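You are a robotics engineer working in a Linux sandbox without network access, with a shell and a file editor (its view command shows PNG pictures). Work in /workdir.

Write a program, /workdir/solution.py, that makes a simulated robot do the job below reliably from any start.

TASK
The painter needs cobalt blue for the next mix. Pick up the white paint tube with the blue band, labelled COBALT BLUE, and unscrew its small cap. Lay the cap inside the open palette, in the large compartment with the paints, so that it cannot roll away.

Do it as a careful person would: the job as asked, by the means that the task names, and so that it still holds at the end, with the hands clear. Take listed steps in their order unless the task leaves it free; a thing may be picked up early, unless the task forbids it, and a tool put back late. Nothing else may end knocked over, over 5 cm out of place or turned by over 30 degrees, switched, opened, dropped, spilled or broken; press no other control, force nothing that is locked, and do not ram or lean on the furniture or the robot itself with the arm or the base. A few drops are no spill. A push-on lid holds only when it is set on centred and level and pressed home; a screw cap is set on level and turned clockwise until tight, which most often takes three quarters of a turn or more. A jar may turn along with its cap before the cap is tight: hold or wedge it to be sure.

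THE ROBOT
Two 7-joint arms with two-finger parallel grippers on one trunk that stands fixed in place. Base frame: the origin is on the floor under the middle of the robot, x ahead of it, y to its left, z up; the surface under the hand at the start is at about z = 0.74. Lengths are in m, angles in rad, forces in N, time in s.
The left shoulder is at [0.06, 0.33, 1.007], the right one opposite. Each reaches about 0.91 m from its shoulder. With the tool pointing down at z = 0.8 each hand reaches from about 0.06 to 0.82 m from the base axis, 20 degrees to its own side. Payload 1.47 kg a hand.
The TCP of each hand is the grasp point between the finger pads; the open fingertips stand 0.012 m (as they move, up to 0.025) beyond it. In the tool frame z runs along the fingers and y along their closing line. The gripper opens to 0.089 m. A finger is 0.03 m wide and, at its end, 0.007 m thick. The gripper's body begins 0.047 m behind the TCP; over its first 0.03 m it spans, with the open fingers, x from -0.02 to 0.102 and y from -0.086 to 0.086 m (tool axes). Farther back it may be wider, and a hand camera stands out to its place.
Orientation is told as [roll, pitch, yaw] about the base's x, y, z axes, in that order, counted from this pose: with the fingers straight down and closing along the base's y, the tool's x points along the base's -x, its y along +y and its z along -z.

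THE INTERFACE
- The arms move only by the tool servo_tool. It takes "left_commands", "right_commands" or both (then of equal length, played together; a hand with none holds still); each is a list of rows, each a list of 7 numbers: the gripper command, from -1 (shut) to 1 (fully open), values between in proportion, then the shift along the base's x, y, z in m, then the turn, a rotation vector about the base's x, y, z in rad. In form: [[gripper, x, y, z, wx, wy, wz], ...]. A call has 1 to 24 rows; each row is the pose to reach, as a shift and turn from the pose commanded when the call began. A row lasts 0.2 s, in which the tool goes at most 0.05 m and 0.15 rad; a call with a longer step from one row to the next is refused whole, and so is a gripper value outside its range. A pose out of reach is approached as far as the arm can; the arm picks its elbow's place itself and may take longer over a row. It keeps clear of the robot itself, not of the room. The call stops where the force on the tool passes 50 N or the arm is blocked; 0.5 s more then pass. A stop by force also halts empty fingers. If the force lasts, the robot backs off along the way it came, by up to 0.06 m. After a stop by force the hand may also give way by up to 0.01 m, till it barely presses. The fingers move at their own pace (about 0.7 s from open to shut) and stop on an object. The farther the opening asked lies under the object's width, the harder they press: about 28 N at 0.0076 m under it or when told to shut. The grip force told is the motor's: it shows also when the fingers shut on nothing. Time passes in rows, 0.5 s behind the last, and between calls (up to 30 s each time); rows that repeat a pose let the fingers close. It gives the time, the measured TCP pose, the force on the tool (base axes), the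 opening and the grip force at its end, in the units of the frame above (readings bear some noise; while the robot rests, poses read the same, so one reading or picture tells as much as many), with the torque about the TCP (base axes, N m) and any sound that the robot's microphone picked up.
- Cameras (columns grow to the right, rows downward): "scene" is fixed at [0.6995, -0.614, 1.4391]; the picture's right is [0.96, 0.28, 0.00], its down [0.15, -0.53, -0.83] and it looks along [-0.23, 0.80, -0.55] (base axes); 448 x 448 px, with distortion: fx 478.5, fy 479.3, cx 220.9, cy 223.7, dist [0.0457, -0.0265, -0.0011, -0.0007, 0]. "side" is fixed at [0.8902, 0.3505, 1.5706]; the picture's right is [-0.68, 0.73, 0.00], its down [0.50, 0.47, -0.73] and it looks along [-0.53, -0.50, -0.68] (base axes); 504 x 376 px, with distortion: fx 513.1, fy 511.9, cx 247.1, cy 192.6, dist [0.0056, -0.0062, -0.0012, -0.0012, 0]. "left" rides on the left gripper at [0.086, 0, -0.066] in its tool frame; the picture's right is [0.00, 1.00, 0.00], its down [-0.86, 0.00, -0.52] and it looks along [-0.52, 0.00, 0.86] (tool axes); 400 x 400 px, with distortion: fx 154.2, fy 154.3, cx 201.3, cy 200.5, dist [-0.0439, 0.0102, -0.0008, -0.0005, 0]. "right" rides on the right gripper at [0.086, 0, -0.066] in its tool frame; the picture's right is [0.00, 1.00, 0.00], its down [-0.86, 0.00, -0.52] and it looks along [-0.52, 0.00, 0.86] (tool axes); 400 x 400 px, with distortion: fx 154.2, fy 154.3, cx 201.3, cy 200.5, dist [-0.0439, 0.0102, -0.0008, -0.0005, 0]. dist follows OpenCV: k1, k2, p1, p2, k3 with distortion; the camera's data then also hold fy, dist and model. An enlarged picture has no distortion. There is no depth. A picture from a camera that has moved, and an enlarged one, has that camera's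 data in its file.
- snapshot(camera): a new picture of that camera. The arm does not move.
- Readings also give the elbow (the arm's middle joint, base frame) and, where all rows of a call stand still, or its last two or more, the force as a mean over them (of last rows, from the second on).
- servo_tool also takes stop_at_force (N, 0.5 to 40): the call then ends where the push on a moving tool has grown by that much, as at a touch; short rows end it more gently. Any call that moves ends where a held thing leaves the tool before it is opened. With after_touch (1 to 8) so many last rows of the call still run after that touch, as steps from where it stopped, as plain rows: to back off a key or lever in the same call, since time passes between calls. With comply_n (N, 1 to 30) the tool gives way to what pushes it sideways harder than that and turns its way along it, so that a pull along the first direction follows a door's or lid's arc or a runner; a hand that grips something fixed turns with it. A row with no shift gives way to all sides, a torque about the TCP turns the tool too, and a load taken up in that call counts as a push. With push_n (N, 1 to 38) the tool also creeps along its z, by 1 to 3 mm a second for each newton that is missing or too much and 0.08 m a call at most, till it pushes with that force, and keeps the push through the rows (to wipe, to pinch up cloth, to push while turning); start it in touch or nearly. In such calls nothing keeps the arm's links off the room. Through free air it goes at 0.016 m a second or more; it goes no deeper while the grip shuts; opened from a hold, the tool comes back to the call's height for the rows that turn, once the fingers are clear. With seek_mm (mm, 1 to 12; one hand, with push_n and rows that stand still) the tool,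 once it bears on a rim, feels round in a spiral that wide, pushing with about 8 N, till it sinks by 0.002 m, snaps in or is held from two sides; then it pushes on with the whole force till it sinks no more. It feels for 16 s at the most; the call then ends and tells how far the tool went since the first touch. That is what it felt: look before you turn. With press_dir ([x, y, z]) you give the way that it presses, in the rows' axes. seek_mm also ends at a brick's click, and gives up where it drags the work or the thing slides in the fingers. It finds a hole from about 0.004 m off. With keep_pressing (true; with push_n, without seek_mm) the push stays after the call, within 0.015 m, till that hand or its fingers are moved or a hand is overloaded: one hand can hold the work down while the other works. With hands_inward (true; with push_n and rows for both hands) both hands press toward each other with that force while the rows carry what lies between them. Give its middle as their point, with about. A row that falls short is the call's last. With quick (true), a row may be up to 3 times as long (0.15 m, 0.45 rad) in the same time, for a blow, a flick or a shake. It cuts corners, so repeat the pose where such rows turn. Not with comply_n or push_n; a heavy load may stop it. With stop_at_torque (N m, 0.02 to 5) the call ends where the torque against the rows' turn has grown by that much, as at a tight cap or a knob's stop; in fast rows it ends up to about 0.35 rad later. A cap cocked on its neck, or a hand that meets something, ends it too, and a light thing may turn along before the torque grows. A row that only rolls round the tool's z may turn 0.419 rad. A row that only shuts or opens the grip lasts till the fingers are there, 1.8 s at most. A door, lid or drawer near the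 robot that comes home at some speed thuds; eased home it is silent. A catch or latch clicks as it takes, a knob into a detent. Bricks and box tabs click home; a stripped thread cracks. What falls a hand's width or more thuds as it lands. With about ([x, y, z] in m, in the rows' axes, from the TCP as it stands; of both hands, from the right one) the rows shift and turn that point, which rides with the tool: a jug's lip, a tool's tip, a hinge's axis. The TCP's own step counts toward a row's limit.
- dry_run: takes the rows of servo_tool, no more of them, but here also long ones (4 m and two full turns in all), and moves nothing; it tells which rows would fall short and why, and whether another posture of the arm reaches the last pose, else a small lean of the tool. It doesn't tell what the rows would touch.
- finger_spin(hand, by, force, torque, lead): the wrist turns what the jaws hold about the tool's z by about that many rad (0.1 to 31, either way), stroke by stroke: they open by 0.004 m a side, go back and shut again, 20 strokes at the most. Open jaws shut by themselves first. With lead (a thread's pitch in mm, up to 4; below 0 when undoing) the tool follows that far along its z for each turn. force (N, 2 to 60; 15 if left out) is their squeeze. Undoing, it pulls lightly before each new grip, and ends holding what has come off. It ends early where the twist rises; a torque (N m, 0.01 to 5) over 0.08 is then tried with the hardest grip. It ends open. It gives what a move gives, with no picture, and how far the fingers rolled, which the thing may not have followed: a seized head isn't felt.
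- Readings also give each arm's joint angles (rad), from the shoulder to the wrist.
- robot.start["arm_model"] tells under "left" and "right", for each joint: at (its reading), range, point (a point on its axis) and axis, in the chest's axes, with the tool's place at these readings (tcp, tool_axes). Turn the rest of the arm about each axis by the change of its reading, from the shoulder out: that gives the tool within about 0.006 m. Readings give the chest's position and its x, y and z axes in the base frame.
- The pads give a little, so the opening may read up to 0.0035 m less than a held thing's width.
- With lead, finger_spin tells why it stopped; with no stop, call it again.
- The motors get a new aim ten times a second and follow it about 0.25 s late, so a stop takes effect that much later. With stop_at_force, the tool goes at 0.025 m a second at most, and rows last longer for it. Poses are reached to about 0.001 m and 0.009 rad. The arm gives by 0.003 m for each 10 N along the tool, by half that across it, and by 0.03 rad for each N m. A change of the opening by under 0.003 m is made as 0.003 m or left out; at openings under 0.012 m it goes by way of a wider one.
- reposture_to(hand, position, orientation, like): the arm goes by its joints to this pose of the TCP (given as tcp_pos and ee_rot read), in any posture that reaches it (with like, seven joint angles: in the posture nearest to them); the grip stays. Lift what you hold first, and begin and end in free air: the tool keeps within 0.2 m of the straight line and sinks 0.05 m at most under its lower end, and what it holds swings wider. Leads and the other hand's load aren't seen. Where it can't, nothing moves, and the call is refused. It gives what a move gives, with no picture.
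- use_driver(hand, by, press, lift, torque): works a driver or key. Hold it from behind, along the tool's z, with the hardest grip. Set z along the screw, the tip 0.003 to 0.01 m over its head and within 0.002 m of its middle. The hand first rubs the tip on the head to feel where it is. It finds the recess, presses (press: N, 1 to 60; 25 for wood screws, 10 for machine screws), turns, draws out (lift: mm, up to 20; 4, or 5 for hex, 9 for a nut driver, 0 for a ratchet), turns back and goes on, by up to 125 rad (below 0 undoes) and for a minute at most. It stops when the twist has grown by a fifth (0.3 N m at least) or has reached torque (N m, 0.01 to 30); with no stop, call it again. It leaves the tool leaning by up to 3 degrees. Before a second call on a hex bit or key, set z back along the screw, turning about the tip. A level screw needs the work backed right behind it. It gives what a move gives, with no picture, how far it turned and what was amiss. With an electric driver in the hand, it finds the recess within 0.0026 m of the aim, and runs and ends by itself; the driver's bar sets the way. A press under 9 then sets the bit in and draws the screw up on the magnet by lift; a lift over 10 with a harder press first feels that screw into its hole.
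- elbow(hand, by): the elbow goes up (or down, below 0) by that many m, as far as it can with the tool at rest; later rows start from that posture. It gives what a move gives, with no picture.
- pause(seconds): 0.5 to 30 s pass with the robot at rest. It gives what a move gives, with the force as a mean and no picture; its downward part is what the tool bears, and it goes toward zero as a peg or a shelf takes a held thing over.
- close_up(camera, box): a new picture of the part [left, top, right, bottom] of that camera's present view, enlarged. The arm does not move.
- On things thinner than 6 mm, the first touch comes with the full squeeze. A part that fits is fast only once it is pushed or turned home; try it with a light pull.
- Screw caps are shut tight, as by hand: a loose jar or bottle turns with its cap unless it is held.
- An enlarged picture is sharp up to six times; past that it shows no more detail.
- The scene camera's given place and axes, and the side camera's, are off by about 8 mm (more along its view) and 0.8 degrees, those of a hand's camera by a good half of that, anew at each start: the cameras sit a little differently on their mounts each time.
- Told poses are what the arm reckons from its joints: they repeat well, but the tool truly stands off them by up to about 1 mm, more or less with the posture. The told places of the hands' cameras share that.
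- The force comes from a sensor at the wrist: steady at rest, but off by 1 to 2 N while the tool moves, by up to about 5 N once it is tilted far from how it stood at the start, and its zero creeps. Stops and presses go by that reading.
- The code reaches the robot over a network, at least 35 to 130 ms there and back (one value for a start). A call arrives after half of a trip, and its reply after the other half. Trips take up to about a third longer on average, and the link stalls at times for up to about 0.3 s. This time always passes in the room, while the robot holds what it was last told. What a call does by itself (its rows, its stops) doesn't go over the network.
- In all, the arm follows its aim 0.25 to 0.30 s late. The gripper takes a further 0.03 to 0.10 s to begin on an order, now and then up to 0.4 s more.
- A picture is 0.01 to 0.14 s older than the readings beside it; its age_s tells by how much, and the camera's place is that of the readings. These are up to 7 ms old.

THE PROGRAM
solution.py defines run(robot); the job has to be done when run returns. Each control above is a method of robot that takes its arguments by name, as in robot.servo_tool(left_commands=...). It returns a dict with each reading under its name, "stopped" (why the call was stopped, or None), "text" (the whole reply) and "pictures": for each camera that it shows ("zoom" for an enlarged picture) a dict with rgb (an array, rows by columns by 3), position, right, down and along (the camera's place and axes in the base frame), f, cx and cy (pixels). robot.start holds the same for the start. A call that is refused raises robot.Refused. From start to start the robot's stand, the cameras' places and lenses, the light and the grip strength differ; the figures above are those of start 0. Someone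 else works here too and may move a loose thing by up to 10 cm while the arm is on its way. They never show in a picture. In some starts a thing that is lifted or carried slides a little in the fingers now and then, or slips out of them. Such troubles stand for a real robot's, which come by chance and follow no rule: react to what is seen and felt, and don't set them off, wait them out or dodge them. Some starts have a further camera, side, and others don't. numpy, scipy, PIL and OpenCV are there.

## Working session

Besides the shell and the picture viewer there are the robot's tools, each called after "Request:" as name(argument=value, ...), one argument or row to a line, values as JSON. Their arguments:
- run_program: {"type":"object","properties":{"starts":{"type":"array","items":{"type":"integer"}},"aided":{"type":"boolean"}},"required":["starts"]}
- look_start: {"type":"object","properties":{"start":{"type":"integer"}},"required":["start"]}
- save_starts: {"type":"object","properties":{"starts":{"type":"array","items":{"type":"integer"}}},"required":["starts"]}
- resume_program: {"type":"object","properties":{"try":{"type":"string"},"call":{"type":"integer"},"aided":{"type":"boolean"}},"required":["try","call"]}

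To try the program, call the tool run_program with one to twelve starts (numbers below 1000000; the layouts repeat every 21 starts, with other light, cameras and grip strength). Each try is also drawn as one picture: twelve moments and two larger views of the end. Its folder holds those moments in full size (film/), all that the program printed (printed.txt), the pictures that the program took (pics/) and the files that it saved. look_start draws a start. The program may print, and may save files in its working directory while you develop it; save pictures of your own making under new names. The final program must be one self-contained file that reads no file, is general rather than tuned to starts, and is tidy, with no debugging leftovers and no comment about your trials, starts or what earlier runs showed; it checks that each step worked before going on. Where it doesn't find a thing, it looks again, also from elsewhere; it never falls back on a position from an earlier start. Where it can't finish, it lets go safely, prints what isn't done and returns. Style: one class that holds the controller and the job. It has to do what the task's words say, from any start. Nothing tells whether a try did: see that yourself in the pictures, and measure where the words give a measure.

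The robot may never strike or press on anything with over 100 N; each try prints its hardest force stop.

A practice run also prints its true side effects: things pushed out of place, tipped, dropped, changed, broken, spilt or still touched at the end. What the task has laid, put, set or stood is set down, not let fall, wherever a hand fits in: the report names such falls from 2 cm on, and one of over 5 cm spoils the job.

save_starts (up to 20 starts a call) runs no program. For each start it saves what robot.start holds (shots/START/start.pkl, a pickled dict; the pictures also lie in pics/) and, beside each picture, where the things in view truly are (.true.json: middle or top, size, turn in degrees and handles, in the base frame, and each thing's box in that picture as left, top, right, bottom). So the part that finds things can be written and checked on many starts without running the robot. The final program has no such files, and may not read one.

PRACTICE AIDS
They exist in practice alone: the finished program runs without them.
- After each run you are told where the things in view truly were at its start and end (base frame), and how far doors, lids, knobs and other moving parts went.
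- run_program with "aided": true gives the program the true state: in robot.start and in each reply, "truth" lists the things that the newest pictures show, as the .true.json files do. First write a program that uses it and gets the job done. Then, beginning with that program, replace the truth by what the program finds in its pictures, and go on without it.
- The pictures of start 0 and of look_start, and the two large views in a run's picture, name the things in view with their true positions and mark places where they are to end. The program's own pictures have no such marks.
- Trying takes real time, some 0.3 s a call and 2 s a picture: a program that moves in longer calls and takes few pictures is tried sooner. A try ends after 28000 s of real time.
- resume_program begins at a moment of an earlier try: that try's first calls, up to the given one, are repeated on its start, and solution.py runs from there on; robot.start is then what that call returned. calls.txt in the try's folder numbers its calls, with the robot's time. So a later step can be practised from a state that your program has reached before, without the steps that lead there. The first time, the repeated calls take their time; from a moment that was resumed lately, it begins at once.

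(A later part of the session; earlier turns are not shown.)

```bash
cd /workdir && wc -l main.py solution.py && cat main.py
```

```text
  854 main.py
  910 solution.py
 1764 total
"""Unscrew the cap of the cobalt blue tube and lay it in the palette's large compartment.

The right hand holds the tube by its blue band while the left hand unscrews the cap.
Things are found by fitting their outlines to the pictures. Units are m, rad and N.
"""
from itertools import product

import cv2
import numpy as np
from scipy import ndimage
from scipy.spatial.transform import Rotation

TABLE_Z = 0.74
UP = np.array([0.0, 0.0, 1.0])
LEVEL = np.array([1.0, 1.0, 0.0])

# The robot
FINGERS_DOWN = np.diag([-1.0, 1.0, -1.0])
FULL_OPENING = 0.089
PINCH_HEIGHT = 0.027        # of the TCP, when the fingertips just clear the surface
SHOULDER = {"left": (0.06, 0.33), "right": (0.06, -0.33)}
PARK = {"left": (0.39, 0.35, 1.08), "right": (0.39, -0.33, 1.06)}
ELBOW_UP = [0.0, -0.6, 0.0, 2.1, 0.0, 1.6, 0.0]
FINGERTIP_ROW = 235         # in a hand camera's picture
NEAR_BOX = [105, 95, 295, 285]
WIDE_BOX = [70, 30, 330, 290]

# The tube and its cap
TUBE_SLOPE = {"flat": 0.137, "on edge": -0.066}
BAND_HEIGHT = {"flat": 0.0117, "on edge": 0.0143}
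BAND_WIDTH = 0.0295
BAND_TO_CAP_TOP = 0.035
CAP_RADIUS = 0.0088
TUBE_WIDTHS = (0.02, 0.033)
CAP_WIDTHS = (0.008, 0.0225)
FIRM_OPENING = 0.014
GENTLE_FORCE = 11.0         # holds the open tube without pressing paint out

# The palette
PALETTE_HALF = np.array([0.107, 0.156])
PALETTE_DEPTH = 0.028
RIM_WIDTH = 0.006
BRUSH_SLOT = 0.044
CHEST_HALF = np.array([0.115, 0.2])     # of what it stands on, round the large compartment


class CapJob:
    """Controller and job."""

    def __init__(self, robot):
        self.robot = robot
        self.state = robot.start
        self.opening = {hand: FULL_OPENING for hand in PARK}
        self.mount = {hand: np.zeros(3) for hand in PARK}
        self.mount_score = {hand: 0.5 for hand in PARK}
        self.palette = None
        self.tube_rest = None
        self.tube_seen = None
        self.no_cap_at = []
        self.cap_turned = False
        self.cap_off = False
        self.cap_hand = "left"

    # ---------------------------------------------------------------- geometry

    @staticmethod
    def turn(axes, angles):
        return Rotation.from_euler(axes, angles).as_matrix()

    @staticmethod
    def tilt(start, end):
        """The shortest rotation from one direction to another."""
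        return Rotation.align_vectors([end], [start])[0]

    @staticmethod
    def unit(vectors):
        return vectors / (np.linalg.norm(vectors, axis=-1, keepdims=True) + 1e-12)

    def pointing_down(self, yaw, pitch=0.0):
        return self.turn("yz", [pitch, yaw]) @ FINGERS_DOWN

    def upright(self, axes):
        return self.tilt(axes[:, 2], -UP).as_matrix() @ axes

    @staticmethod
    def bearing(hand, point):
        return np.arctan2(point[1] - SHOULDER[hand][1], point[0] - SHOULDER[hand][0])

    def reaching_out(self, hand, point, lean):
        """Fingers leaning away from the shoulder, the camera above them looking down."""
        return self.pointing_down(self.bearing(hand, point) + np.pi, lean)

    def posed(self, curves, axis="z"):
        """A function that sets the curves at poses given as x, y, z and angle about the axis."""
        def at(poses):
            turns = self.turn(axis, poses[:, 3:]).transpose(0, 2, 1)
            return curves @ turns[:, None] + poses[:, None, None, :3]
        return at

    @staticmethod
    def finger_outline(width):
        inner, outer = width / 2, width / 2 + 0.007
        tip = np.sqrt(0.055 ** 2 - (inner - 0.009) ** 2) - 0.030
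        edges = (((0.015, outer, tip - 0.008), (0.015, outer, tip - 0.002)),
                 ((0.0143, outer - 0.001, tip - 0.0007), (0.0143, inner + 0.002, tip - 0.0007)),
                 ((0.012, inner, tip), (-0.012, inner, tip)),
                 ((-0.015, inner, tip - 0.003), (-0.015, inner, tip - 0.025)))
        return np.array([(np.linspace(a, b, 7) * [1, side, 1])[::-side]
                         for side in (1, -1) for a, b in edges])

    def tube_surface(self, lie, along, around):
        """Points on the lying tube, counted from the band's middle, its cap toward +x."""
        along, around = np.broadcast_arrays(along, around)
        radii = 0.0143 - 0.066 * along, 0.0110 + 0.120 * along
        wide, high = radii if lie == "flat" else radii[::-1]
        points = np.stack([along, wide * np.cos(around), high * np.sin(around)], -1)
        return points @ self.turn("y", -TUBE_SLOPE[lie]).T

    def tube_outline(self, lie):
        """Where the tube's white meets its crimp, its band and the background."""
        arc = np.linspace(0.4, np.pi - 0.4, 9)
        edges = [(-0.0762, arc), (-0.012, arc[::-1]), (0.012, arc)]
        for ends in ((-0.072, -0.043), (-0.043, -0.014)):
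            stretch = np.linspace(*ends, 9)
            edges += [(stretch[::-1], 0.0), (stretch, np.pi)]
        return np.array([self.tube_surface(lie, *edge) for edge in edges])

    @staticmethod
    def cap_outline(axes):
        """Edge of the cap's top, for a view along the z of these axes."""
        around = np.linspace(2 * np.pi, 0, 33)
        return CAP_RADIUS * np.c_[np.cos(around), np.sin(around)][None] @ axes[:, :2].T

    @staticmethod
    def rim_outline():
        corners = np.array([[1, 1, 0], [-1, 1, 0], [-1, -1, 0], [1, -1, 0], [1, 1, 0]])
        sides = np.linspace(corners[:-1], corners[1:], 11, axis=1)
        return np.concatenate([sides * [*PALETTE_HALF, 0],
                               sides[:, ::-1] * [*(PALETTE_HALF - RIM_WIDTH), 0]])

    # ---------------------------------------------------------------- pictures

    def look(self, camera, box=None):
        if box is None:
            picture = dict(self.robot.snapshot(camera=camera)["pictures"][camera])
        else:
            picture = dict(self.robot.close_up(camera=camera, box=box)["pictures"]["zoom"])
        if camera in self.mount:
            picture.update(hand=camera, tool_axes=self.pose(camera)[1])
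        return picture

    def eye(self, picture):
        """The camera's place, corrected for how it sits on its mount."""
        place = np.array(picture["position"])
        if "hand" in picture:
            return place + picture["tool_axes"] @ self.mount[picture["hand"]]
        return place

    def project(self, picture, points):
        axes = np.array([picture["right"], picture["down"], picture["along"]])
        seen = (points - self.eye(picture)) @ axes.T
        depth = np.maximum(seen[..., 2], 1e-3)
        x, y = np.clip(seen[..., 0] / depth, -3, 3), np.clip(seen[..., 1] / depth, -3, 3)
        k1, k2, p1, p2, k3 = picture.get("dist", np.zeros(5))
        r2 = np.minimum(x * x + y * y, 4)
        radial = 1 + r2 * (k1 + r2 * (k2 + r2 * k3))
        u = x * radial + 2 * p1 * x * y + p2 * (r2 + 2 * x * x)
        v = y * radial + 2 * p2 * x * y + p1 * (r2 + 2 * y * y)
        return np.stack([picture["cx"] + picture["f"] * u,
                         picture["cy"] + picture.get("fy", picture["f"]) * v], -1)

    def plan_view(self, picture, centre, half, cell):
        """The picture laid on the level square round centre, and each cell's place."""
        steps = np.arange(-half, half, cell)
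        places = centre + np.stack(np.meshgrid(steps, steps, [0.0], indexing="ij"), -1)[:, :, 0]
        pixels = self.project(picture, places).astype(np.float32)
        plan = cv2.remap(np.ascontiguousarray(picture["rgb"]), pixels, None, cv2.INTER_LINEAR)
        return plan.astype(np.float32), places

    def contrast(self, picture, curves, blur):
        """For each set of curves, how clearly the picture is whiter to their left (-1 to 1)."""
        distance = np.linalg.norm(curves[:, 0, 0].mean(0) - self.eye(picture))
        sigma = max(1.0, blur * picture["f"] / distance)
        whiteness = np.log(picture["rgb"].min(2).astype(np.float32) + 25)
        slopes = np.gradient(cv2.GaussianBlur(whiteness, (0, 0), sigma) * sigma * 5)
        pixels = self.project(picture, curves)
        steps = np.diff(pixels, axis=-2)
        middles = np.moveaxis(pixels[..., :-1, :] + steps / 2, -1, 0)[::-1]
        steps = self.unit(steps)
        down, right = (ndimage.map_coordinates(slope, middles, order=1) for slope in slopes)
        return np.tanh(right * steps[..., 1] - down * steps[..., 0]).mean((1, 2))

    def fit(self, pictures, outline, guess, span, lever=0.05, steps=(0.0015, 0.0005, 0.00015)):
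        """Search, coarse to fine, for the x, y, z (and angle) at which an outline fits best."""
        best, span = np.array(guess, float), np.array(span, float)
        for step in steps:
            strides = step * np.array([1, 1, 1, 1 / lever])[:len(best)]
            ranges = [np.arange(-n, n + 1) for n in np.ceil(span / strides)]
            grid = best + strides * np.stack(np.meshgrid(*ranges), -1).reshape(-1, len(best))
            scores = np.concatenate([
                np.mean([self.contrast(p, outline(part), 0.7 * step) for p in pictures], 0)
                for part in np.array_split(grid, len(grid) // 15000 + 1)])
            best, span = grid[scores.argmax()], np.minimum(span, 1.3 * strides)
        return scores.max(), best

    def calibrate(self, hand):
        """Learn how a hand's camera sits from where it sees its own empty fingers."""
        place, axes = self.pose(hand)
        fingers = self.finger_outline(self.state[hand + "_gripper_width"])
        score, shift = self.fit([self.look(hand, [120, 150, 280, 310])],
                                lambda g: place + (fingers - g[:, None, None]) @ axes.T,
                                -self.mount[hand], [0.015] * 3)
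        if score > self.mount_score[hand]:
            self.mount_score[hand], self.mount[hand] = score, self.mount[hand] + shift

    # ---------------------------------------------------------------- seeing the palette

    def paints_in(self, picture, height):
        """Where red, yellow, green and blue paint lie together, taken to be at this height."""
        cell = 0.004
        plan, places = self.plan_view(picture, [0.7, 0.0, height], 0.7, cell)
        hue, saturation, value = cv2.split(cv2.cvtColor(plan / 255, cv2.COLOR_RGB2HSV))
        vivid = (saturation > 0.4) & (value > 0.4)
        together = np.ones(hue.shape)
        for colour in (355, 40, 85, 230):
            paint = vivid & (abs((hue - colour + 180) % 360 - 180) < 20)
            together *= ndimage.gaussian_filter(paint.astype(float), 0.07 / cell) ** 0.25
        return places.reshape(-1, 3)[together.argmax()] if together.max() > 0.004 else None

    def agreement(self, pictures, centre):
        """Correlation of two pictures' colours on the level square round centre."""
        tints = []
        for picture in pictures:
            plan = self.plan_view(picture, centre, 0.08, 0.002)[0]
            tint = (plan - plan.mean(2, keepdims=True)) / (plan.mean(2, keepdims=True) + 60)
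            tints.append((tint - tint.mean((0, 1))).ravel())
        return tints[0] @ tints[1] / (np.prod(np.linalg.norm(tints, axis=1)) + 1e-9)

    def palette_in(self, pictures):
        """The palette as two pictures of its paints show it, or None."""
        eye = self.eye(pictures[-1])
        ray = self.paints_in(pictures[-1], TABLE_Z + 0.1) - eye
        heights = TABLE_Z + np.arange(0, 0.26, 0.003)
        paints = max((eye + ray * (z - eye[2]) / ray[2] for z in heights),
                     key=lambda point: self.agreement(pictures, point))
        rim = self.posed(self.rim_outline())
        _, rough = self.fit(pictures, rim, [*(paints + PALETTE_DEPTH * UP), 0],
                            [0.045, 0.045, 0, np.pi / 2], 0.15, [0.005])
        score, pose = self.fit(pictures, rim, rough,
                               [0.014, 0.014, 0.012, 0.04], 0.15, [0.002, 0.0007])
        if score < 0.2 or self.agreement(pictures, paints) < 0.6:
            return None
        floor, axes = pose[:3] - PALETTE_DEPTH * UP, self.turn("z", pose[3])
        toward_paints = axes[:, 1] * np.sign((paints - floor) @ axes[:, 1])
        return {"middle": floor + toward_paints * BRUSH_SLOT / 2, "axes": axes}

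    def beyond(self, half, points):
        """Distances beyond the front or back, and the sides, of a box round the compartment."""
        return abs((points - self.palette["middle"]) @ self.palette["axes"][:, :2]) - half

    def outside_compartment(self, points):
        """Level distance beyond the large compartment's walls; negative inside them."""
        return self.beyond(PALETTE_HALF - [0, BRUSH_SLOT / 2], points).max(-1)

    def free_spot(self, hand):
        """A place in reach, well inside the large compartment, away from the heaps of paint."""
        cell, middle = 0.002, self.palette["middle"]
        plan, places = self.plan_view(self.palette["view"], middle, 0.1, cell)
        shade = np.log(plan + 25)
        unusual = ((shade - np.median(shade, (0, 1))) ** 2).sum(2)
        reach = np.linalg.norm(places[..., :2] - SHOULDER[hand], axis=2)
        cost = (ndimage.gaussian_filter(unusual, 0.014 / cell)
                + 100 * np.maximum(reach - 0.858, 0)
                + 150 * np.maximum(self.outside_compartment(places) + 0.078, 0))
        return places.reshape(-1, 3)[cost.argmin()]

    def new_in_palette(self, picture):
        """Whether one small thing, and nothing else, has appeared in the large compartment."""
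        (before, places), (after, _) = (self.plan_view(view, self.palette["middle"], 0.16, 0.001)
                                        for view in (self.palette["view"], picture))
        seen = ndimage.minimum_filter(before.any(2) & after.any(2), 13)
        seen &= self.outside_compartment(places) < -0.008
        before, after = (np.log(cv2.GaussianBlur(plan, (0, 0), 1) + 40) for plan in (before, after))
        after -= np.median((after - before)[seen], 0)
        change = np.maximum(after - cv2.dilate(before, None), cv2.erode(before, None) - after)
        change = change.max(2).clip(0) * seen
        change = cv2.GaussianBlur(change, (0, 0), 5) - cv2.GaussianBlur(change, (0, 0), 15)
        elsewhere = np.linalg.norm(places - self.peak(change, places), axis=2) > 0.03
        return change.max() > max(0.05, 2 * change[elsewhere].max())

    def behind_chest(self, picture, points):
        """Whether the palette or its chest is in the line of sight to points on the table."""
        eye = self.eye(picture)
        hidden = False
        for height in np.linspace(TABLE_Z + 0.04, self.palette["middle"][2] + PALETTE_DEPTH, 4):
            passing = eye + (points - eye) * (height - eye[2]) / (points[..., 2:] - eye[2])
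            hidden |= self.beyond(CHEST_HALF, passing).max(-1) < 0
        return hidden

    # ---------------------------------------------------------------- seeing tube and cap

    def tube_in(self, picture, around, half):
        """The band's middle with the tube's heading (x, y, z, yaw), and how the tube lies."""
        best_score, best = 0.35, (None, None)
< truncated lines 309-535 >
...e was not found")

    def view_palette(self, hand):
        """A close picture of the large compartment, always taken from the same side."""
        axes = self.reaching_out(hand, self.palette["middle"], 0.7)
        self.make_room_for(hand)
        self.travel(hand, self.palette["middle"] - 0.28 * axes[:, 2], axes)
        return self.look(hand, [115, 55, 285, 225])

    def table_views(self):
        """Pictures of the table from one place after another."""
        for hand, yaw, stops in (("right", np.pi / 2, (0.06, -0.14, -0.34)),
                                 ("left", -2.3, (-0.03, 0.16, 0.34))):
            self.make_room_for(hand)
            self.rise(hand, TABLE_Z + 0.13)
            for y in stops:
                self.travel(hand, (0.42, y, TABLE_Z + 0.24), self.pointing_down(yaw, 0.25))
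                yield self.look(hand)
        self.park("left")
        yield self.look("scene")

    def find_tube(self):
        for picture in self.table_views():
            tube, _ = self.tube_in(picture, (0.5, 0.0), 0.4)
            if tube is not None:
                return tube
        raise RuntimeError("the cobalt blue tube was not found")

    def find_loose_cap(self):
        """The place on the table where one view shows a white dot clearly, or two faintly."""
        earlier = 0
        for picture in self.table_views():
            if "hand" in picture:
                picture["rgb"] = picture["rgb"][:FINGERTIP_ROW]
            dots, places = self.dots_on_table(picture, (0.6, 0.0), 0.62)
            dots *= (dots > 0.08) & (places[..., 0] > 0.25) & (places[..., 0] < 0.85)
            for place in self.no_cap_at:
                dots[np.linalg.norm(places - place, axis=2) < 0.02] *= 0.5
            if (dots + earlier).max() > 0.3:
                return self.peak(dots + earlier, places)
            earlier = np.maximum(earlier, ndimage.maximum_filter(dots, 9))
        raise RuntimeError("the cap is seen neither in the palette nor on the table")

    def straddle_tube(self, tube):
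        """Bring the open right fingers round the band, looking at every stage; tell how it lies."""
        stages = ((0.13, 0.015), (0.07, 0.004), (PINCH_HEIGHT, 0.004))
        stage = 0
        for _ in range(10):
            height, tolerance = stages[stage]
            axes = self.pointing_down(tube[3])
            place = np.array([*tube[:2], TABLE_Z + height]) - 0.001 * axes[:, 0]
            careful = stage > 0 or self.outside_compartment(place) < 0.17
            arrived = self.move("right", place, axes, touch=5 if careful else None)
            if stage == 0:
                self.calibrate("right")
            picture = self.look("right", NEAR_BOX)
            before, (tube, lie) = tube, self.tube_in(picture, tube, 0.15)
            if tube is None:
                return None
            still = (np.linalg.norm(tube[:2] - before[:2]) < tolerance
                     and np.cos(tube[3] - before[3]) > np.cos(20 * tolerance))
            stage = stage + 1 if arrived and still else 0
            if stage == 0:
                self.rise("right", TABLE_Z + stages[0][0])
            elif stage == 3:
                return lie
            elif stage == 2 and self.cap_turned and lie == "flat":
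                self.cap_off = not self.wears_cap(picture, tube)
                if self.cap_off:
                    return None
        return None

    def tip_tube_flat(self):
        """Lean the tube, which stands on its edge between the fingers, so that it lies down."""
        place, axes = self.pose("right")
        self.grip("right", 0.034, 0.022)
        lean = self.turn("x", np.copysign(0.35, axes[0, 1]) * -1)
        self.move("right", place + 0.007 * UP, axes @ lean, swing=0.05, touch=5)
        self.grip("right", 0.036)

    def pick_tube(self):
        """Lift the tube by its band and raise its cap toward the left hand."""
        self.rise("right", TABLE_Z + 0.05)
        self.grip("right", 0.058)
        lie = self.straddle_tube(self.find_tube())
        if lie == "on edge":
            self.tip_tube_flat()
        if lie != "flat":
            return False
        self.tube_rest = self.tube_rest or self.pose("right")
        self.grip("right", 0.034, FIRM_OPENING)
        if not (self.holds_tube() and self.rise("right", TABLE_Z + 0.05)):
            return False
        x = min(0.44, self.palette["middle"][0] - 0.32)
        for height, pitch in ((0.05, 0.0), (0.097, -0.73)):
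            axes = self.pointing_down(np.pi / 2, pitch)
            if not (self.holds_tube()
                    and self.move("right", (x, 0.01, TABLE_Z + height), axes, 0.02, 0.1)):
                return False
        return self.holds_tube()

    def put_tube_back(self):
        place, axes = self.tube_rest
        self.move("right", place + 0.025 * UP, self.pointing_down(np.pi / 2), 0.02, 0.1)
        self.set_down("right", place, axes, 0.058)

    def straddle_cap(self):
        """Bring the open left fingers round the cap, their roll axis on the tube's axis."""
        held = self.held_tube()
        if held is None:
            return False
        top, direction = held
        across = self.pose("right")[1][:, 1] * -1
        axes = np.c_[across, np.cross(across, direction), -direction]
        if not self.move("left", top + 0.06 * direction, axes):
            return False
        top = self.cap_top_in([self.look("left", NEAR_BOX)], top, axes, [0, 0.012, 0.012])
        if top is None:
            return False
        pictures = []
        for roll in (np.pi, 0):     # the camera's errors cancel between opposite views
            if not self.move("left", top + 0.034 * direction, axes @ self.turn("z", roll)):
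                return False
            pictures.append(self.look("left", NEAR_BOX))
        top = self.cap_top_in(pictures, top, axes, [0.004, 0.004, 0.005])
        if top is None:
            return False
        tops = [self.cap_top_in([picture], top, axes, [0.002, 0.002, 0]) for picture in pictures]
        if any(top is None for top in tops) or not self.holds_tube():
            return False
        top = np.mean(tops, 0)
        if not self.move("left", top + 0.013 * direction, touch=4):
            return False
        now = self.cap_top_in([self.look("left", NEAR_BOX)], top, axes, [0, 0.006, 0.006])
        return now is not None and np.linalg.norm(now - top) < 0.0025 and self.holds_tube()

    def loosen_cap(self):
        """Turn the cap against the firm grip on the tube until it no longer resists."""
        self.cap_turned = True
        for angle in (1.0, 0.6, 0.6):
            axis = self.pose("left")[1][:, 2]
            self.servo("left", [[0, 0, 0, *(-part * axis)] for part in np.linspace(0, angle, 13)])
            if abs(axis @ self.state["left_ft_torque"]) < 0.08:
                break
        return self.holds_cap() and self.holds_tube()

    def ease_tube_grip(self):
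        """Find a grip that keeps the tube from turning but presses no paint out."""
        opening = self.state["right_gripper_width"] - 0.0028
        for tolerance in (1.3, 1.5, 2.0, 2.5, 3.0):
            self.grip("right", opening)
            excess = self.state["right_finger_force"] - GENTLE_FORCE
            if abs(excess) < tolerance:
                return self.holds_tube()
            opening += excess / 2800
            self.grip("right", FIRM_OPENING)    # the jaws make no small changes directly
        return False

    def twist_cap_off(self):
        self.grip("left", 0.022, 0.0)
        if not (self.holds_cap() and self.loosen_cap() and self.ease_tube_grip()):
            return False
        for _ in range(3):
            self.state = self.robot.finger_spin(hand="left", by=-18.0, force=15,
                                                torque=0.6, lead=-2.0)
            if self.state["stopped"] or not self.holds_tube():
                break
        if not (self.holds_cap() and self.holds_tube()):
            return False
        away = -0.03 * self.pose("left")[1][:, 2]
        return self.shift("left", away, stride=0.005, touch=4) and self.holds_tube()

    def open_tube(self):
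        """One attempt at taking the cap off; it ends with the tube on the table."""
        if self.pick_tube():
            self.cap_off = self.straddle_cap() and self.twist_cap_off()
            if not self.cap_off:
                self.grip("left", 0.04)
            place, axes = self.pose("left")
            if place[1] < 0.15:
                self.shift("left", -0.03 * axes[:, 2], stride=0.01)
                self.shift("left", [0, 0.15, 0])
            if not self.holds_cap() or self.tube_rest[0][1] > 0.1:
                self.park("left")
        if self.holds_tube():
            self.put_tube_back()

    def approach_to_cap(self, cap):
        """A level way to the cap from its free side, and the lean that clears the chest's top."""
        beyond = self.beyond(CHEST_HALF, cap)
        if beyond.max() < 0.1:
            wall = self.palette["axes"][:, beyond.argmax()]
            return (wall * np.sign(wall @ (self.palette["middle"] - cap)),
                    np.interp(beyond.max(), (0.025, 0.1), (0.46, 0.0)))
        if self.tube_seen is not None:
            along = self.turn("z", self.tube_seen[3])[:, 0]
            to_band = (self.tube_seen[:3] - cap) * LEVEL
            to_tube = to_band + along * np.clip(-to_band @ along, -0.068, 0.014)
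            if np.linalg.norm(to_tube) < 0.06:
                return self.unit(to_tube), 0.0
        return self.unit(cap * LEVEL), 0.0

    def pinch_cap(self, landing, toward, slide):
        """Lower the fingers to the table, slide them round the cap, shut them and lift."""
        hand = self.cap_hand
        self.move(hand, landing - 0.012 * self.pose(hand)[1][:, 2], stride=0.003, touch=3)
        if self.pose(hand)[0][2] > TABLE_Z + PINCH_HEIGHT + 0.007:
            return
        self.shift(hand, 0.0015 * UP)
        for step in (slide, -0.009):    # back off a little if something fixed is gripped too
            self.shift(hand, step * toward, stride=0.002, touch=3)
            self.grip(hand, 0.024, 0.0)
            if self.shift(hand, 0.02 * UP - 0.004 * toward, stride=0.004, touch=6):
                return
            self.grip(hand, 0.04)

    def pick_cap(self, cap):
        """One attempt at taking the loose cap up from the table."""
        hand = self.cap_hand = "left" if cap[1] > -0.05 else "right"
        self.make_room_for(hand)
        self.grip(hand, 0.04)
        toward, lean = self.approach_to_cap(cap)
        axes = self.pointing_down(np.arctan2(toward[1], toward[0]), -lean)
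        short = 0.012 * toward
        above = cap - short + 0.24 * axes[:, 2] / axes[2, 2]
        self.travel(hand, above, axes)
        for _ in range(3):
            self.move(hand, cap - short - 0.1 * axes[:, 2], axes, touch=4)
            dots, places = self.dots_on_table(self.look(hand, WIDE_BOX), cap, 0.05)
            if dots.max() < 0.09:
                self.no_cap_at.append(cap)
                break
            before, cap = cap, self.peak(dots, places)
            if np.linalg.norm(cap - before) < 0.007:
                self.pinch_cap(cap - short, toward, 0.012 + 0.015 * lean)
                break
        if lean > 0.3 and self.holds_cap():     # a shallow grip: take the cap anew in the open
            clear = self.pose(hand)[0] - 0.09 * toward + 0.02 * UP
            self.move(hand, clear, stride=0.01, touch=4)
            self.set_down(hand, np.array([*clear[:2], TABLE_Z + PINCH_HEIGHT]),
                          self.upright(axes), 0.04)
        for _ in range(2):      # a move ends early if the cap slips out
            if self.move(hand, above, stride=0.03):
                break
        return self.holds_cap()

    def fetch_cap(self):
        if not any(self.pick_cap(self.find_loose_cap()) for _ in range(6)):
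            raise RuntimeError("the cap could not be picked up from the table")

    def lay_cap(self):
        """Carry the cap low over the rim, lower it until it touches, and let go."""
        hand = self.cap_hand
        self.make_room_for(hand)
        spot = self.free_spot(hand)
        lean = np.interp(np.linalg.norm(spot[:2] - SHOULDER[hand]), (0.83, 0.89), (0.61, 0.9))
        axes = self.reaching_out(hand, spot, lean)
        over = spot - 0.03 * axes[:, 2] * LEVEL + (PALETTE_DEPTH + 0.04) * UP
        for back, stride in ((0.29, 0.03), (0.1, 0.02)):
            if not (self.travel(hand, over - [back, 0, 0], axes, stride) and self.holds_cap()):
                return
        views = [self.palette["view"], self.look(hand)]
        if self.agreement(views, self.palette["middle"]) < 0.45:
            self.rise(hand, over[2] + 0.1)
            self.find_palette(hand)
            return
        self.move(hand, over, axes, 0.02)
        if not self.holds_cap() or self.outside_compartment(self.pose(hand)[0]) > -0.04:
            return
        low = self.pose(hand)[0] - 0.055 * UP
        for touch, height in ((3, 0.037), (5, 0.05)):
            self.move(hand, low, stride=0.004, touch=touch)
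            if self.pose(hand)[0][2] < spot[2] + height or not self.holds_cap():
                self.grip(hand, 0.032)
                break
        self.rise(hand, over[2] + 0.015)

    def cap_in_palette(self):
        self.rise(self.cap_hand, self.palette["middle"][2] + 0.08)
        return self.new_in_palette(self.view_palette(self.palette["view"]["hand"]))

    def work(self):
        self.grip("left", 0.04)
        self.park("right")
        self.find_palette("left")
        for _ in range(12):
            if not self.cap_off:
                self.open_tube()
        if not self.cap_off:
            raise RuntimeError("the cap did not come off")
        for _ in range(7):
            if self.holds_cap():
                self.lay_cap()
            if not self.holds_cap():
                if self.cap_in_palette():
                    return
                self.fetch_cap()
        raise RuntimeError("the cap could not be brought to the palette")

    def clear_hands(self):
        """Put down whatever is still held and withdraw."""
        if self.holds_tube():
            self.put_tube_back()
            self.park("right")
        if self.holds_cap():
            place, axes = self.tube_rest
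            beside = place - 0.07 * axes[:, 1] * np.copysign(1, axes[0, 1])
            self.move(self.cap_hand, beside + 0.2 * UP, axes)
            self.set_down(self.cap_hand, beside, axes, 0.04)
        for hand in PARK:
            self.park(hand)

    def run(self):
        try:
            self.work()
            print("Done: the cap is unscrewed and lies in the palette's large compartment.")
        except (RuntimeError, self.robot.Refused) as trouble:
            left = "laying the cap in the palette"
            print(f"Not done: {left if self.cap_off else 'unscrewing and ' + left} ({trouble}).")
        self.clear_hands()


def run(robot):
    CapJob(robot).run()
```

```bash
cd /workdir && cat dev_tail.py res_tail.py brief.sh; ls runs | tail -20
```

```text
import pickle, sys
np.set_printoptions(suppress=True, linewidth=220, precision=4)
class Dev(CapJob):
    n = 0
    def truth(s, rep):
        return {t['name']: t for t in (rep.get('truth') or []) if not (t['name'] in ('paint tube', 'tube cap') and t['centre'][1] > 0.3 and t['centre'][0] > 0.58)}
    def log(s, *a): print('%.1f' % s.state['t'], *a)
    def rel(s, h):
        q, Q = s.pose(h); o = ''
        for n, t in s.truth(s.state).items():
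            if n in ('paint tube', 'tube cap') and np.linalg.norm(t['centre'] - q) < 0.1:
                o += f" {n[-4:]} {np.round(1000 * Q.T @ (t['centre'] - q), 1)} {t['yaw']} {t['tilt']}"
        return o
    def look(s, camera, box=None):
        r = s.robot.snapshot(camera=camera) if box is None else s.robot.close_up(camera=camera, box=box)
        pic = dict(list(r['pictures'].values())[0]); s.n += 1
        name = '%02d_%s_%s' % (s.n, sys._getframe(1).f_code.co_name, camera)
        pickle.dump(dict(pic=pic, truth=r.get('truth'), mount=s.mount, st={k: v for k, v in s.state.items() if k not in ('pictures', 'truth')}), open(name + '.pkl', 'wb'))
        s.log('LOOK', name, {k: t['centre'] for k, t in s.truth(r).items() if k in ('paint tube', 'tube cap')})
        if camera in s.mount: pic.update(hand=camera, tool_axes=s.pose(camera)[1])
        return pic
    def fit(s, *a, **k):
        r = super().fit(*a, **k); s.log('  fit', sys._getframe(1).f_code.co_name, round(float(r[0]), 2), r[1]); return r
    def show(s, what, h, r=''):
        st = s.state
        s.log(what, h, r, st[h + '_tcp_pos'], 'j7', st[h + '_joint angles'][6], 'F', st[h + '_contact_force'], 'Tz %.2f' % (s.pose(h)[1][:, 2] @ st[h + '_ft_torque']), 'w', st[h + '_gripper_width'], st[h + '_finger_force'], s.rel(h), st['stopped'] or '', st.get('heard') or '')
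    def move(s, h, *a, **k):
        if 'fingers rolled' in s.state: s.show('SPIN %s' % s.state['fingers rolled'], 'left'); s.show('SPIN', 'right')
        r = super().move(h, *a, **k); s.show('move', h, r); return r
    def grip(s, h, *a):
        if 'fingers rolled' in s.state: s.show('SPIN %s' % s.state['fingers rolled'], 'left'); s.show('SPIN', 'right')
        super().grip(h, *a); s.show('grip', h, np.round(a, 4))
    def loosen_cap(s):
        r = super().loosen_cap(); s.show('LOOSEN', 'left', r); return r
def traced(name):
    f = getattr(CapJob, name)
    def g(s, *a, **k):
        r = f(s, *a, **k); s.log('==', name, r); return r
    setattr(Dev, name, g)
for name in 'straddle_tube pick_tube straddle_cap ease_tube_grip twist_cap_off open_tube pick_cap lay_cap cap_in_palette free_spot find_loose_cap tip_tube_flat'.split(): traced(name)
def run(robot):
    Dev(robot).run(); print(' ' * 3000)
_peak = CapJob.peak
def _p(s, d, pl):
    r = _peak(d, pl); s.log('  peak', sys._getframe(1).f_code.co_name, '%.3f' % d.max(), r, '2nd %.3f' % d[np.linalg.norm(pl - r, axis=2) > 0.03].max()); return r
Dev.peak = _p
def _a(s, *a):
    r = CapJob.agreement(s, *a)
    if sys._getframe(1).f_code.co_name == 'lay_cap': s.log('  agreement %.2f' % r)
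    return r
Dev.agreement = _a
def run(robot):
    j=Dev(robot); j.opening.update(left=0.04,right=0.058); j.cap_off=True
    j.rise('left',1.05); j.calibrate('right'); j.run(); print(' '*3000)
#!/bin/bash
for d in "$@"; do echo "--- $d"; grep -hE "##|Done|Not done|left the tool|== (straddle|pick_tube|pick_cap|twist|find_loose|cap_in|tip)|peak|agreement|Error|Traceback" $d/printed.txt | sed 's/ j7.* w / w /; s/stopped in row.*left the tool.*/LEFT/' | cut -c1-110 | tr '\n' ';' | sed 's/== //g'; echo; done
014_start14
014_start15
014_start9
015_start100
015_start101
015_start102
015_start103
015_start104
015_start105
016_start15
017_start15
018_start102
019_start102
020_start102
021_start17
021_start21
021_start22
021_start23
021_start24
021_start25
```

```bash
cd /workdir && sed -n 305,540p main.py
```

```text
        plan, places = self.plan_view(picture, [*around[:2], TABLE_Z + 0.02], half, 0.001)
        if not plan.any():
            return best
        plan /= np.median(plan[plan.any(2)], 0) + 1
        blue = (plan[..., 2] > 1.3 * plan[..., :2].max(2)) & (plan[..., 2] > 0.7)
        labels, _ = ndimage.label(ndimage.binary_closing(blue, iterations=3))
        areas = np.bincount(labels.ravel())
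        for label in np.flatnonzero((areas > 200) & (areas < 1600)):
            hull = cv2.moments(cv2.convexHull(np.argwhere(labels == label).astype(np.int32)))
            band = (round(hull["m10"] / hull["m00"]), round(hull["m01"] / hull["m00"]))
            if self.behind_chest(picture, places[band]):
                continue
            headings = [self.heading_from(plan.min(2), band), *around[3:]]
            for heading, (lie, height) in product(headings, BAND_HEIGHT.items()):
                score, pose = self.fit([picture], self.posed(self.tube_outline(lie)),
                                       [*places[band][:2], TABLE_Z + height, heading],
                                       [0.01, 0.01, 0, 0.36])
                if score > best_score:
                    best_score, best = score, (pose, lie)
        return best

    @staticmethod
    def heading_from(whiteness, band):
        """The heading that has the tube's white body behind the band, in a plan of 1 mm cells."""
        headings = np.radians(np.arange(360.0))[:, None, None]
        cos, sin = np.cos(headings), np.sin(headings)
        behind = np.arange(18.0, 64.0, 2)[:, None]
        half_width = 13.6 + 0.08 * behind

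        def mean(aside):
            cells = [band[0] - behind * cos - aside * sin, band[1] - behind * sin + aside * cos]
            return ndimage.map_coordinates(whiteness, cells, order=1).mean((1, 2))

        body = mean(half_width * np.linspace(-1, 1, 15))
        beside = np.maximum(*(mean(side * (half_width + np.arange(1, 10))) for side in (1, -1)))
        return headings.ravel()[((body - beside) / (body + beside + 0.1)).argmax()]

    def wears_cap(self, picture, tube):
        """Whether the tube, lying flat, shows both sides of its cap."""
        side = np.linspace([BAND_TO_CAP_TOP - 0.001, CAP_RADIUS, 0],
                           [BAND_TO_CAP_TOP - 0.009, CAP_RADIUS, 0], 7)
        sides = np.array([side, side[::-1] * [1, -1, 1]]) @ self.turn("y", -TUBE_SLOPE["flat"]).T
        return self.fit([picture], self.posed(sides), tube, [0, 0, 0, 0.06])[0] > 0.2

    def held_tube(self):
        """The cap's top and direction, or None if the tube has slid too far in the right hand."""
        place, axes = self.pose("right")
        level = axes @ FINGERS_DOWN
        squeeze = self.state["right_gripper_width"] / BAND_WIDTH
        tube = self.posed(self.tube_outline("flat") * [1, squeeze, 1], "y")
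        score, pose = self.fit([self.look("right", NEAR_BOX)], lambda g: place + tube(g) @ level.T,
                               [0, 0, BAND_HEIGHT["flat"] - PINCH_HEIGHT, 0],
                               [0.012, 0.001, 0.009, 0.3])
        if score < 0.2 or pose[0] < -0.008 or abs(pose[3]) > 0.2:
            return None
        direction = level @ self.turn("y", -TUBE_SLOPE["flat"])[:, 0]
        return place + level @ pose[:3] + BAND_TO_CAP_TOP * direction, direction

    def cap_top_in(self, pictures, guess, axes, span):
        """Middle of the cap's top, searched along these axes round the guess, or None."""
        ring = self.cap_outline(axes)
        score, shift = self.fit(pictures, lambda g: (guess + g @ axes.T)[:, None, None] + ring,
                                np.zeros(3), span)
        return guess + axes @ shift if score > 0.5 else None

    def white_dots(self, picture, around, half):
        """For places on the table, by how much a cap-sized white ball outshines all round it."""
        centre = [*around[:2], TABLE_Z + 0.008]
        _, places = self.plan_view(picture, centre, half, max(0.001, half / 250))
        ray = places - self.eye(picture)
        across = np.cross(ray, picture["down"])
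        middle = self.project(picture, places)
        u, v = (self.project(picture, places + CAP_RADIUS * self.unit(way)) - middle
                for way in (across, np.cross(ray, across)))

        def circle(image, radius, count, outside):
            image = cv2.GaussianBlur(np.float32(image), (0, 0), 0.7)
            return [cv2.remap(image, np.float32(middle + radius * (np.cos(a) * u + np.sin(a) * v)),
                              None, cv2.INTER_LINEAR, borderValue=outside)
                    for a in np.arange(count) * 2 * np.pi / count]

        rgb = picture["rgb"]
        rgb = rgb / np.median(rgb / (rgb.mean(2, keepdims=True) + 1), (0, 1))
        ball = np.mean(circle(rgb.min(2), 0.3, 3, 0) + circle(rgb.min(2), 0.75, 9, 0), 0)
        beside = np.max(circle(rgb.max(2), 1.8, 20, 255), 0)
        beside = np.maximum(beside, 0.8 * np.median(rgb[:200]))
        return np.log((ball + 25) / (beside + 25)), places

    @staticmethod
    def peak(dots, places):
        """The middle of the strongest dot."""
        labels, _ = ndimage.label(dots > dots.max() / 2)
        return places[labels == labels.flat[dots.argmax()]].mean(0)

    def dots_on_table(self, picture, around, half):
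        """The white dots on the open table, with the cobalt tube painted out."""
        tube, lie = self.tube_in(picture, around, half + 0.07)
        if tube is not None:
            self.tube_seen = tube
            body = self.tube_surface(lie, np.array([[-0.084], [0.019]]), np.arange(0, 6.3, 0.3))
            body = np.concatenate([body, body[1:] * [1.6, 0.4, 0.4]])
            corners = self.project(picture, self.posed(body)(tube[None])).reshape(-1, 2)
            mask = np.zeros(picture["rgb"].shape[:2], np.uint8)
            cv2.fillConvexPoly(mask, cv2.convexHull(np.int32(corners.round())), 1)
            mask = ndimage.binary_dilation(mask, iterations=2)
            rgb = picture["rgb"].copy()
            rgb[mask] = np.median(rgb[ndimage.binary_dilation(mask, iterations=8) & ~mask], 0)
            picture = dict(picture, rgb=rgb)
        dots, places = self.white_dots(picture, around, half)
        return np.where(self.behind_chest(picture, places), 0, dots), places

    # ---------------------------------------------------------------- moving

    def pose(self, hand):
        return (np.array(self.state[hand + "_tcp_pos"]),
                self.turn("xyz", self.state[hand + "_ee_rot"]) @ FINGERS_DOWN)

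    def move(self, hand, place=None, axes=None, stride=0.04, swing=0.13, touch=None):
        """Go straight to a pose, stopping at a push of touch N; tell whether it was reached."""
        start, start_axes = self.pose(hand)
        place = start if place is None else np.array(place, float)
        axes = start_axes if axes is None else axes
        tilt = self.tilt(start_axes[:, 2], axes[:, 2])
        roll = Rotation.from_matrix((tilt.as_matrix() @ start_axes).T @ axes).as_rotvec()[2]
        if abs(roll) > 0.3:     # roll the way that keeps the wrist within its range
            wrist = self.state[hand + "_joint angles"][6] * (1 if hand == "right" else -1)
            wrist += self.bearing(hand, place) - self.bearing(hand, start)
            roll = (wrist + roll + np.pi) % (2 * np.pi) - np.pi - wrist
        count = 1 + int(max(np.linalg.norm(place - start) / stride,
                            np.hypot(tilt.magnitude(), roll) / swing))
        guard = {} if touch is None else {"stop_at_force": touch}
        for shares in np.array_split(np.arange(1, count + 1) / count, count // 24 + 1):
            here, here_axes = self.pose(hand)
            rows = []
            for share in shares:
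                aim = (Rotation.from_rotvec(tilt.as_rotvec() * share).as_matrix()
                       @ start_axes @ self.turn("z", roll * share))
                rows.append([*(start + (place - start) * share - here),
                             *Rotation.from_matrix(aim @ here_axes.T).as_rotvec()])
            if not self.servo(hand, rows, **guard):
                return False
        here, here_axes = self.pose(hand)
        return (np.linalg.norm(here - place) < 0.006
                and Rotation.from_matrix(axes @ here_axes.T).magnitude() < 0.1)

    def travel(self, hand, place, axes, stride=0.04):
        """A long move above the things; an arm that cannot follow is given a better posture."""
        arrived = self.move(hand, place, axes, stride)
        if arrived or self.state["stopped"]:
            return arrived
        self.rise(hand, PARK[hand][2])
        self.state = self.robot.reposture_to(hand=hand, position=list(PARK[hand]),
                                             orientation=[0.0, 0.0, np.pi], like=ELBOW_UP)
        return self.move(hand, place, axes, stride)

    def shift(self, hand, by, **options):
        return self.move(hand, self.pose(hand)[0] + by, **options)

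    def rise(self, hand, height):
        """Go straight up to at least this height."""
        missing = height - self.pose(hand)[0][2]
        return missing < 0.003 or self.shift(hand, missing * UP, stride=0.02)

    def servo(self, hand, rows, **options):
        grip = 2 * self.opening[hand] / FULL_OPENING - 1
        commands = [[float(value) for value in (grip, *row)] for row in rows]
        self.state = self.robot.servo_tool(**{hand + "_commands": commands}, **options)
        return not self.state["stopped"]

    def grip(self, hand, *openings):
        for opening in openings:
            self.opening[hand] = opening
            self.servo(hand, [np.zeros(6)])

    def holds(self, hand, widths):
        """Whether the fingers press on something this wide; a weak reading is taken again."""
        def filled():
            width = self.state[hand + "_gripper_width"]
            return max(widths[0], self.opening[hand] + 0.001) < width < widths[1]

        if filled() and self.state[hand + "_finger_force"] < 3:
            self.state = self.robot.pause(seconds=0.5)
        return filled() and self.state[hand + "_finger_force"] > 1.5

    def holds_tube(self):
        return self.cap_hand == "left" and self.holds("right", TUBE_WIDTHS)

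    def holds_cap(self):
        return self.holds(self.cap_hand, CAP_WIDTHS)

    def park(self, hand):
        """Withdraw a hand to its own side, fingers down."""
        place, axes = self.pose(hand)
        if np.linalg.norm(place - PARK[hand]) > 0.01:
            self.rise(hand, TABLE_Z + 0.13)
            self.travel(hand, PARK[hand], self.upright(axes))

    def make_room_for(self, hand):
        self.park("right" if hand == "left" else "left")

    def set_down(self, hand, place, axes, opening):
        """Lower what the hand holds until it touches the table, let go and rise."""
        for height, stride in ((0.025, 0.02), (-0.003, 0.003)):
            if self.holds(hand, (CAP_WIDTHS[0], TUBE_WIDTHS[1])):
                self.move(hand, place + height * UP, axes, stride, touch=3)
        self.grip(hand, opening)
        self.rise(hand, TABLE_Z + 0.13)

    # ---------------------------------------------------------------- the steps of the job

    def find_palette(self, hand):
        """Survey the table from above until two views agree on the palette."""
        pictures = []
        for place in ((0.62, 0.12, 1.15), (0.63, -0.08, 1.13), (0.55, -0.18, 1.15),
                      (0.52, 0.0, 1.2), (0.58, 0.26, 1.2), (0.58, 0.4, 1.2)):
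            self.travel(hand, place, self.reaching_out(hand, place, 0.7))
            if not self.holds_cap():
                self.calibrate(hand)
            picture = self.look(hand)
            if self.paints_in(picture, TABLE_Z + 0.1) is None:
                continue
            pictures.append(picture)
            self.palette = self.palette_in(pictures[-2:]) if len(pictures) > 1 else None
            if self.palette is not None:
                self.palette["view"] = self.view_palette(hand)
                return
        raise RuntimeError("the palette was not found")

    def view_palette(self, hand):
        """A close picture of the large compartment, always taken from the same side."""
        axes = self.reaching_out(hand, self.palette["middle"], 0.7)
        self.make_room_for(hand)
        self.travel(hand, self.palette["middle"] - 0.28 * axes[:, 2], axes)
        return self.look(hand, [115, 55, 285, 225])

    def table_views(self):
```

```bash
cd /workdir && cat main.py dev_tail.py res_tail.py | diff - solution.py && echo same; ls runs/021_start25; sed -n 85,100p runs/021_start25/calls.txt | cut -c1-200
```

```text
same
01_calibrate_left.pkl
02_find_palette_left.pkl
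03_calibrate_left.pkl
04_find_palette_left.pkl
05_view_palette_left.pkl
06_table_views_right.pkl
07_calibrate_right.pkl
08_straddle_tube_right.pkl
09_straddle_tube_right.pkl
10_straddle_tube_right.pkl
11_table_views_right.pkl
12_calibrate_right.pkl
13_straddle_tube_right.pkl
14_straddle_tube_right.pkl
15_straddle_tube_right.pkl
16_table_views_right.pkl
17_calibrate_right.pkl
18_straddle_tube_right.pkl
19_straddle_tube_right.pkl
20_straddle_tube_right.pkl
21_held_tube_right.pkl
22_straddle_cap_left.pkl
23_straddle_cap_left.pkl
24_straddle_cap_left.pkl
25_straddle_cap_left.pkl
26_view_palette_left.pkl
27_table_views_right.pkl
28_pick_cap_right.pkl
29_table_views_right.pkl
30_pick_cap_left.pkl
31_table_views_right.pkl
32_pick_cap_left.pkl
33_table_views_right.pkl
34_pick_cap_left.pkl
35_pick_cap_left.pkl
36_table_views_right.pkl
37_pick_cap_left.pkl
38_table_views_right.pkl
39_pick_cap_left.pkl
calls.txt
film
film.png
pics
printed.txt
solution.py
85 172.5 s servo_tool
86 176.8 s servo_tool
87 177.6 s servo_tool
88 180.8 s servo_tool
89 181.8 s servo_tool
90 182.6 s servo_tool
91 184.4 s servo_tool
92 184.4 s close_up
93 187.1 s servo_tool
94 190.5 s servo_tool
95 190.5 s snapshot
96 193.2 s servo_tool
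97 197.6 s servo_tool
98 201.8 s servo_tool
99 209.0 s servo_tool
100 209.1 s close_up
```

Request:
resume_program(
  try="021_start25",
  call=91,
  aided=true,
)

```text
start 25: the program ran to its end; ended at 318 s after 65 calls; force stops 0; side effects: none; picture: runs/022_start25/film.png
truly, at the start (base frame, m): paint tube middle [0.43, 0.055, 0.748], turned -180.0 degrees; tube cap middle [0.43, 0.109, 0.756], turned -180.0 degrees
truly, at the end (base frame, m): paint tube middle [0.43, 0.055, 0.748], turned -180.0 degrees; water mister middle [0.57, 0.59, 0.852], turned -90.0 degrees; rigger brush middle [0.761, -0.208, 0.914], turned 5.0 degrees; paint tube middle [0.636, 0.434, 0.748], turned 98.0 degrees; detail brush middle [0.77, -0.217, 0.901], turned 5.0 degrees; round brush middle [0.772, -0.197, 0.901], turned 5.0 degrees
truly, parts that move: upper paint drawer slides from 0 (shut) to 155 (open) mm: 0 at the start, 0 to 0 on the way, 0 at the end; palette lid turns from 0 (shut) to 109 (open) degrees: 109 at the start, 109 to 109 on the way, 109 at the end; lower paint drawer slides from 0 (shut) to 155 (open) mm: 0 at the start, 0 to 0.3 on the way, 0.3 at the end; easel frame turns from 0 (shut) to 7 (open) degrees: 0 at the start, 0 to 0 on the way, 0 at the end; water mister trigger turns from 0 (shut) to 20 (open) degrees: -0 at the start, -0 to -0 on the way, -0 at the end
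```

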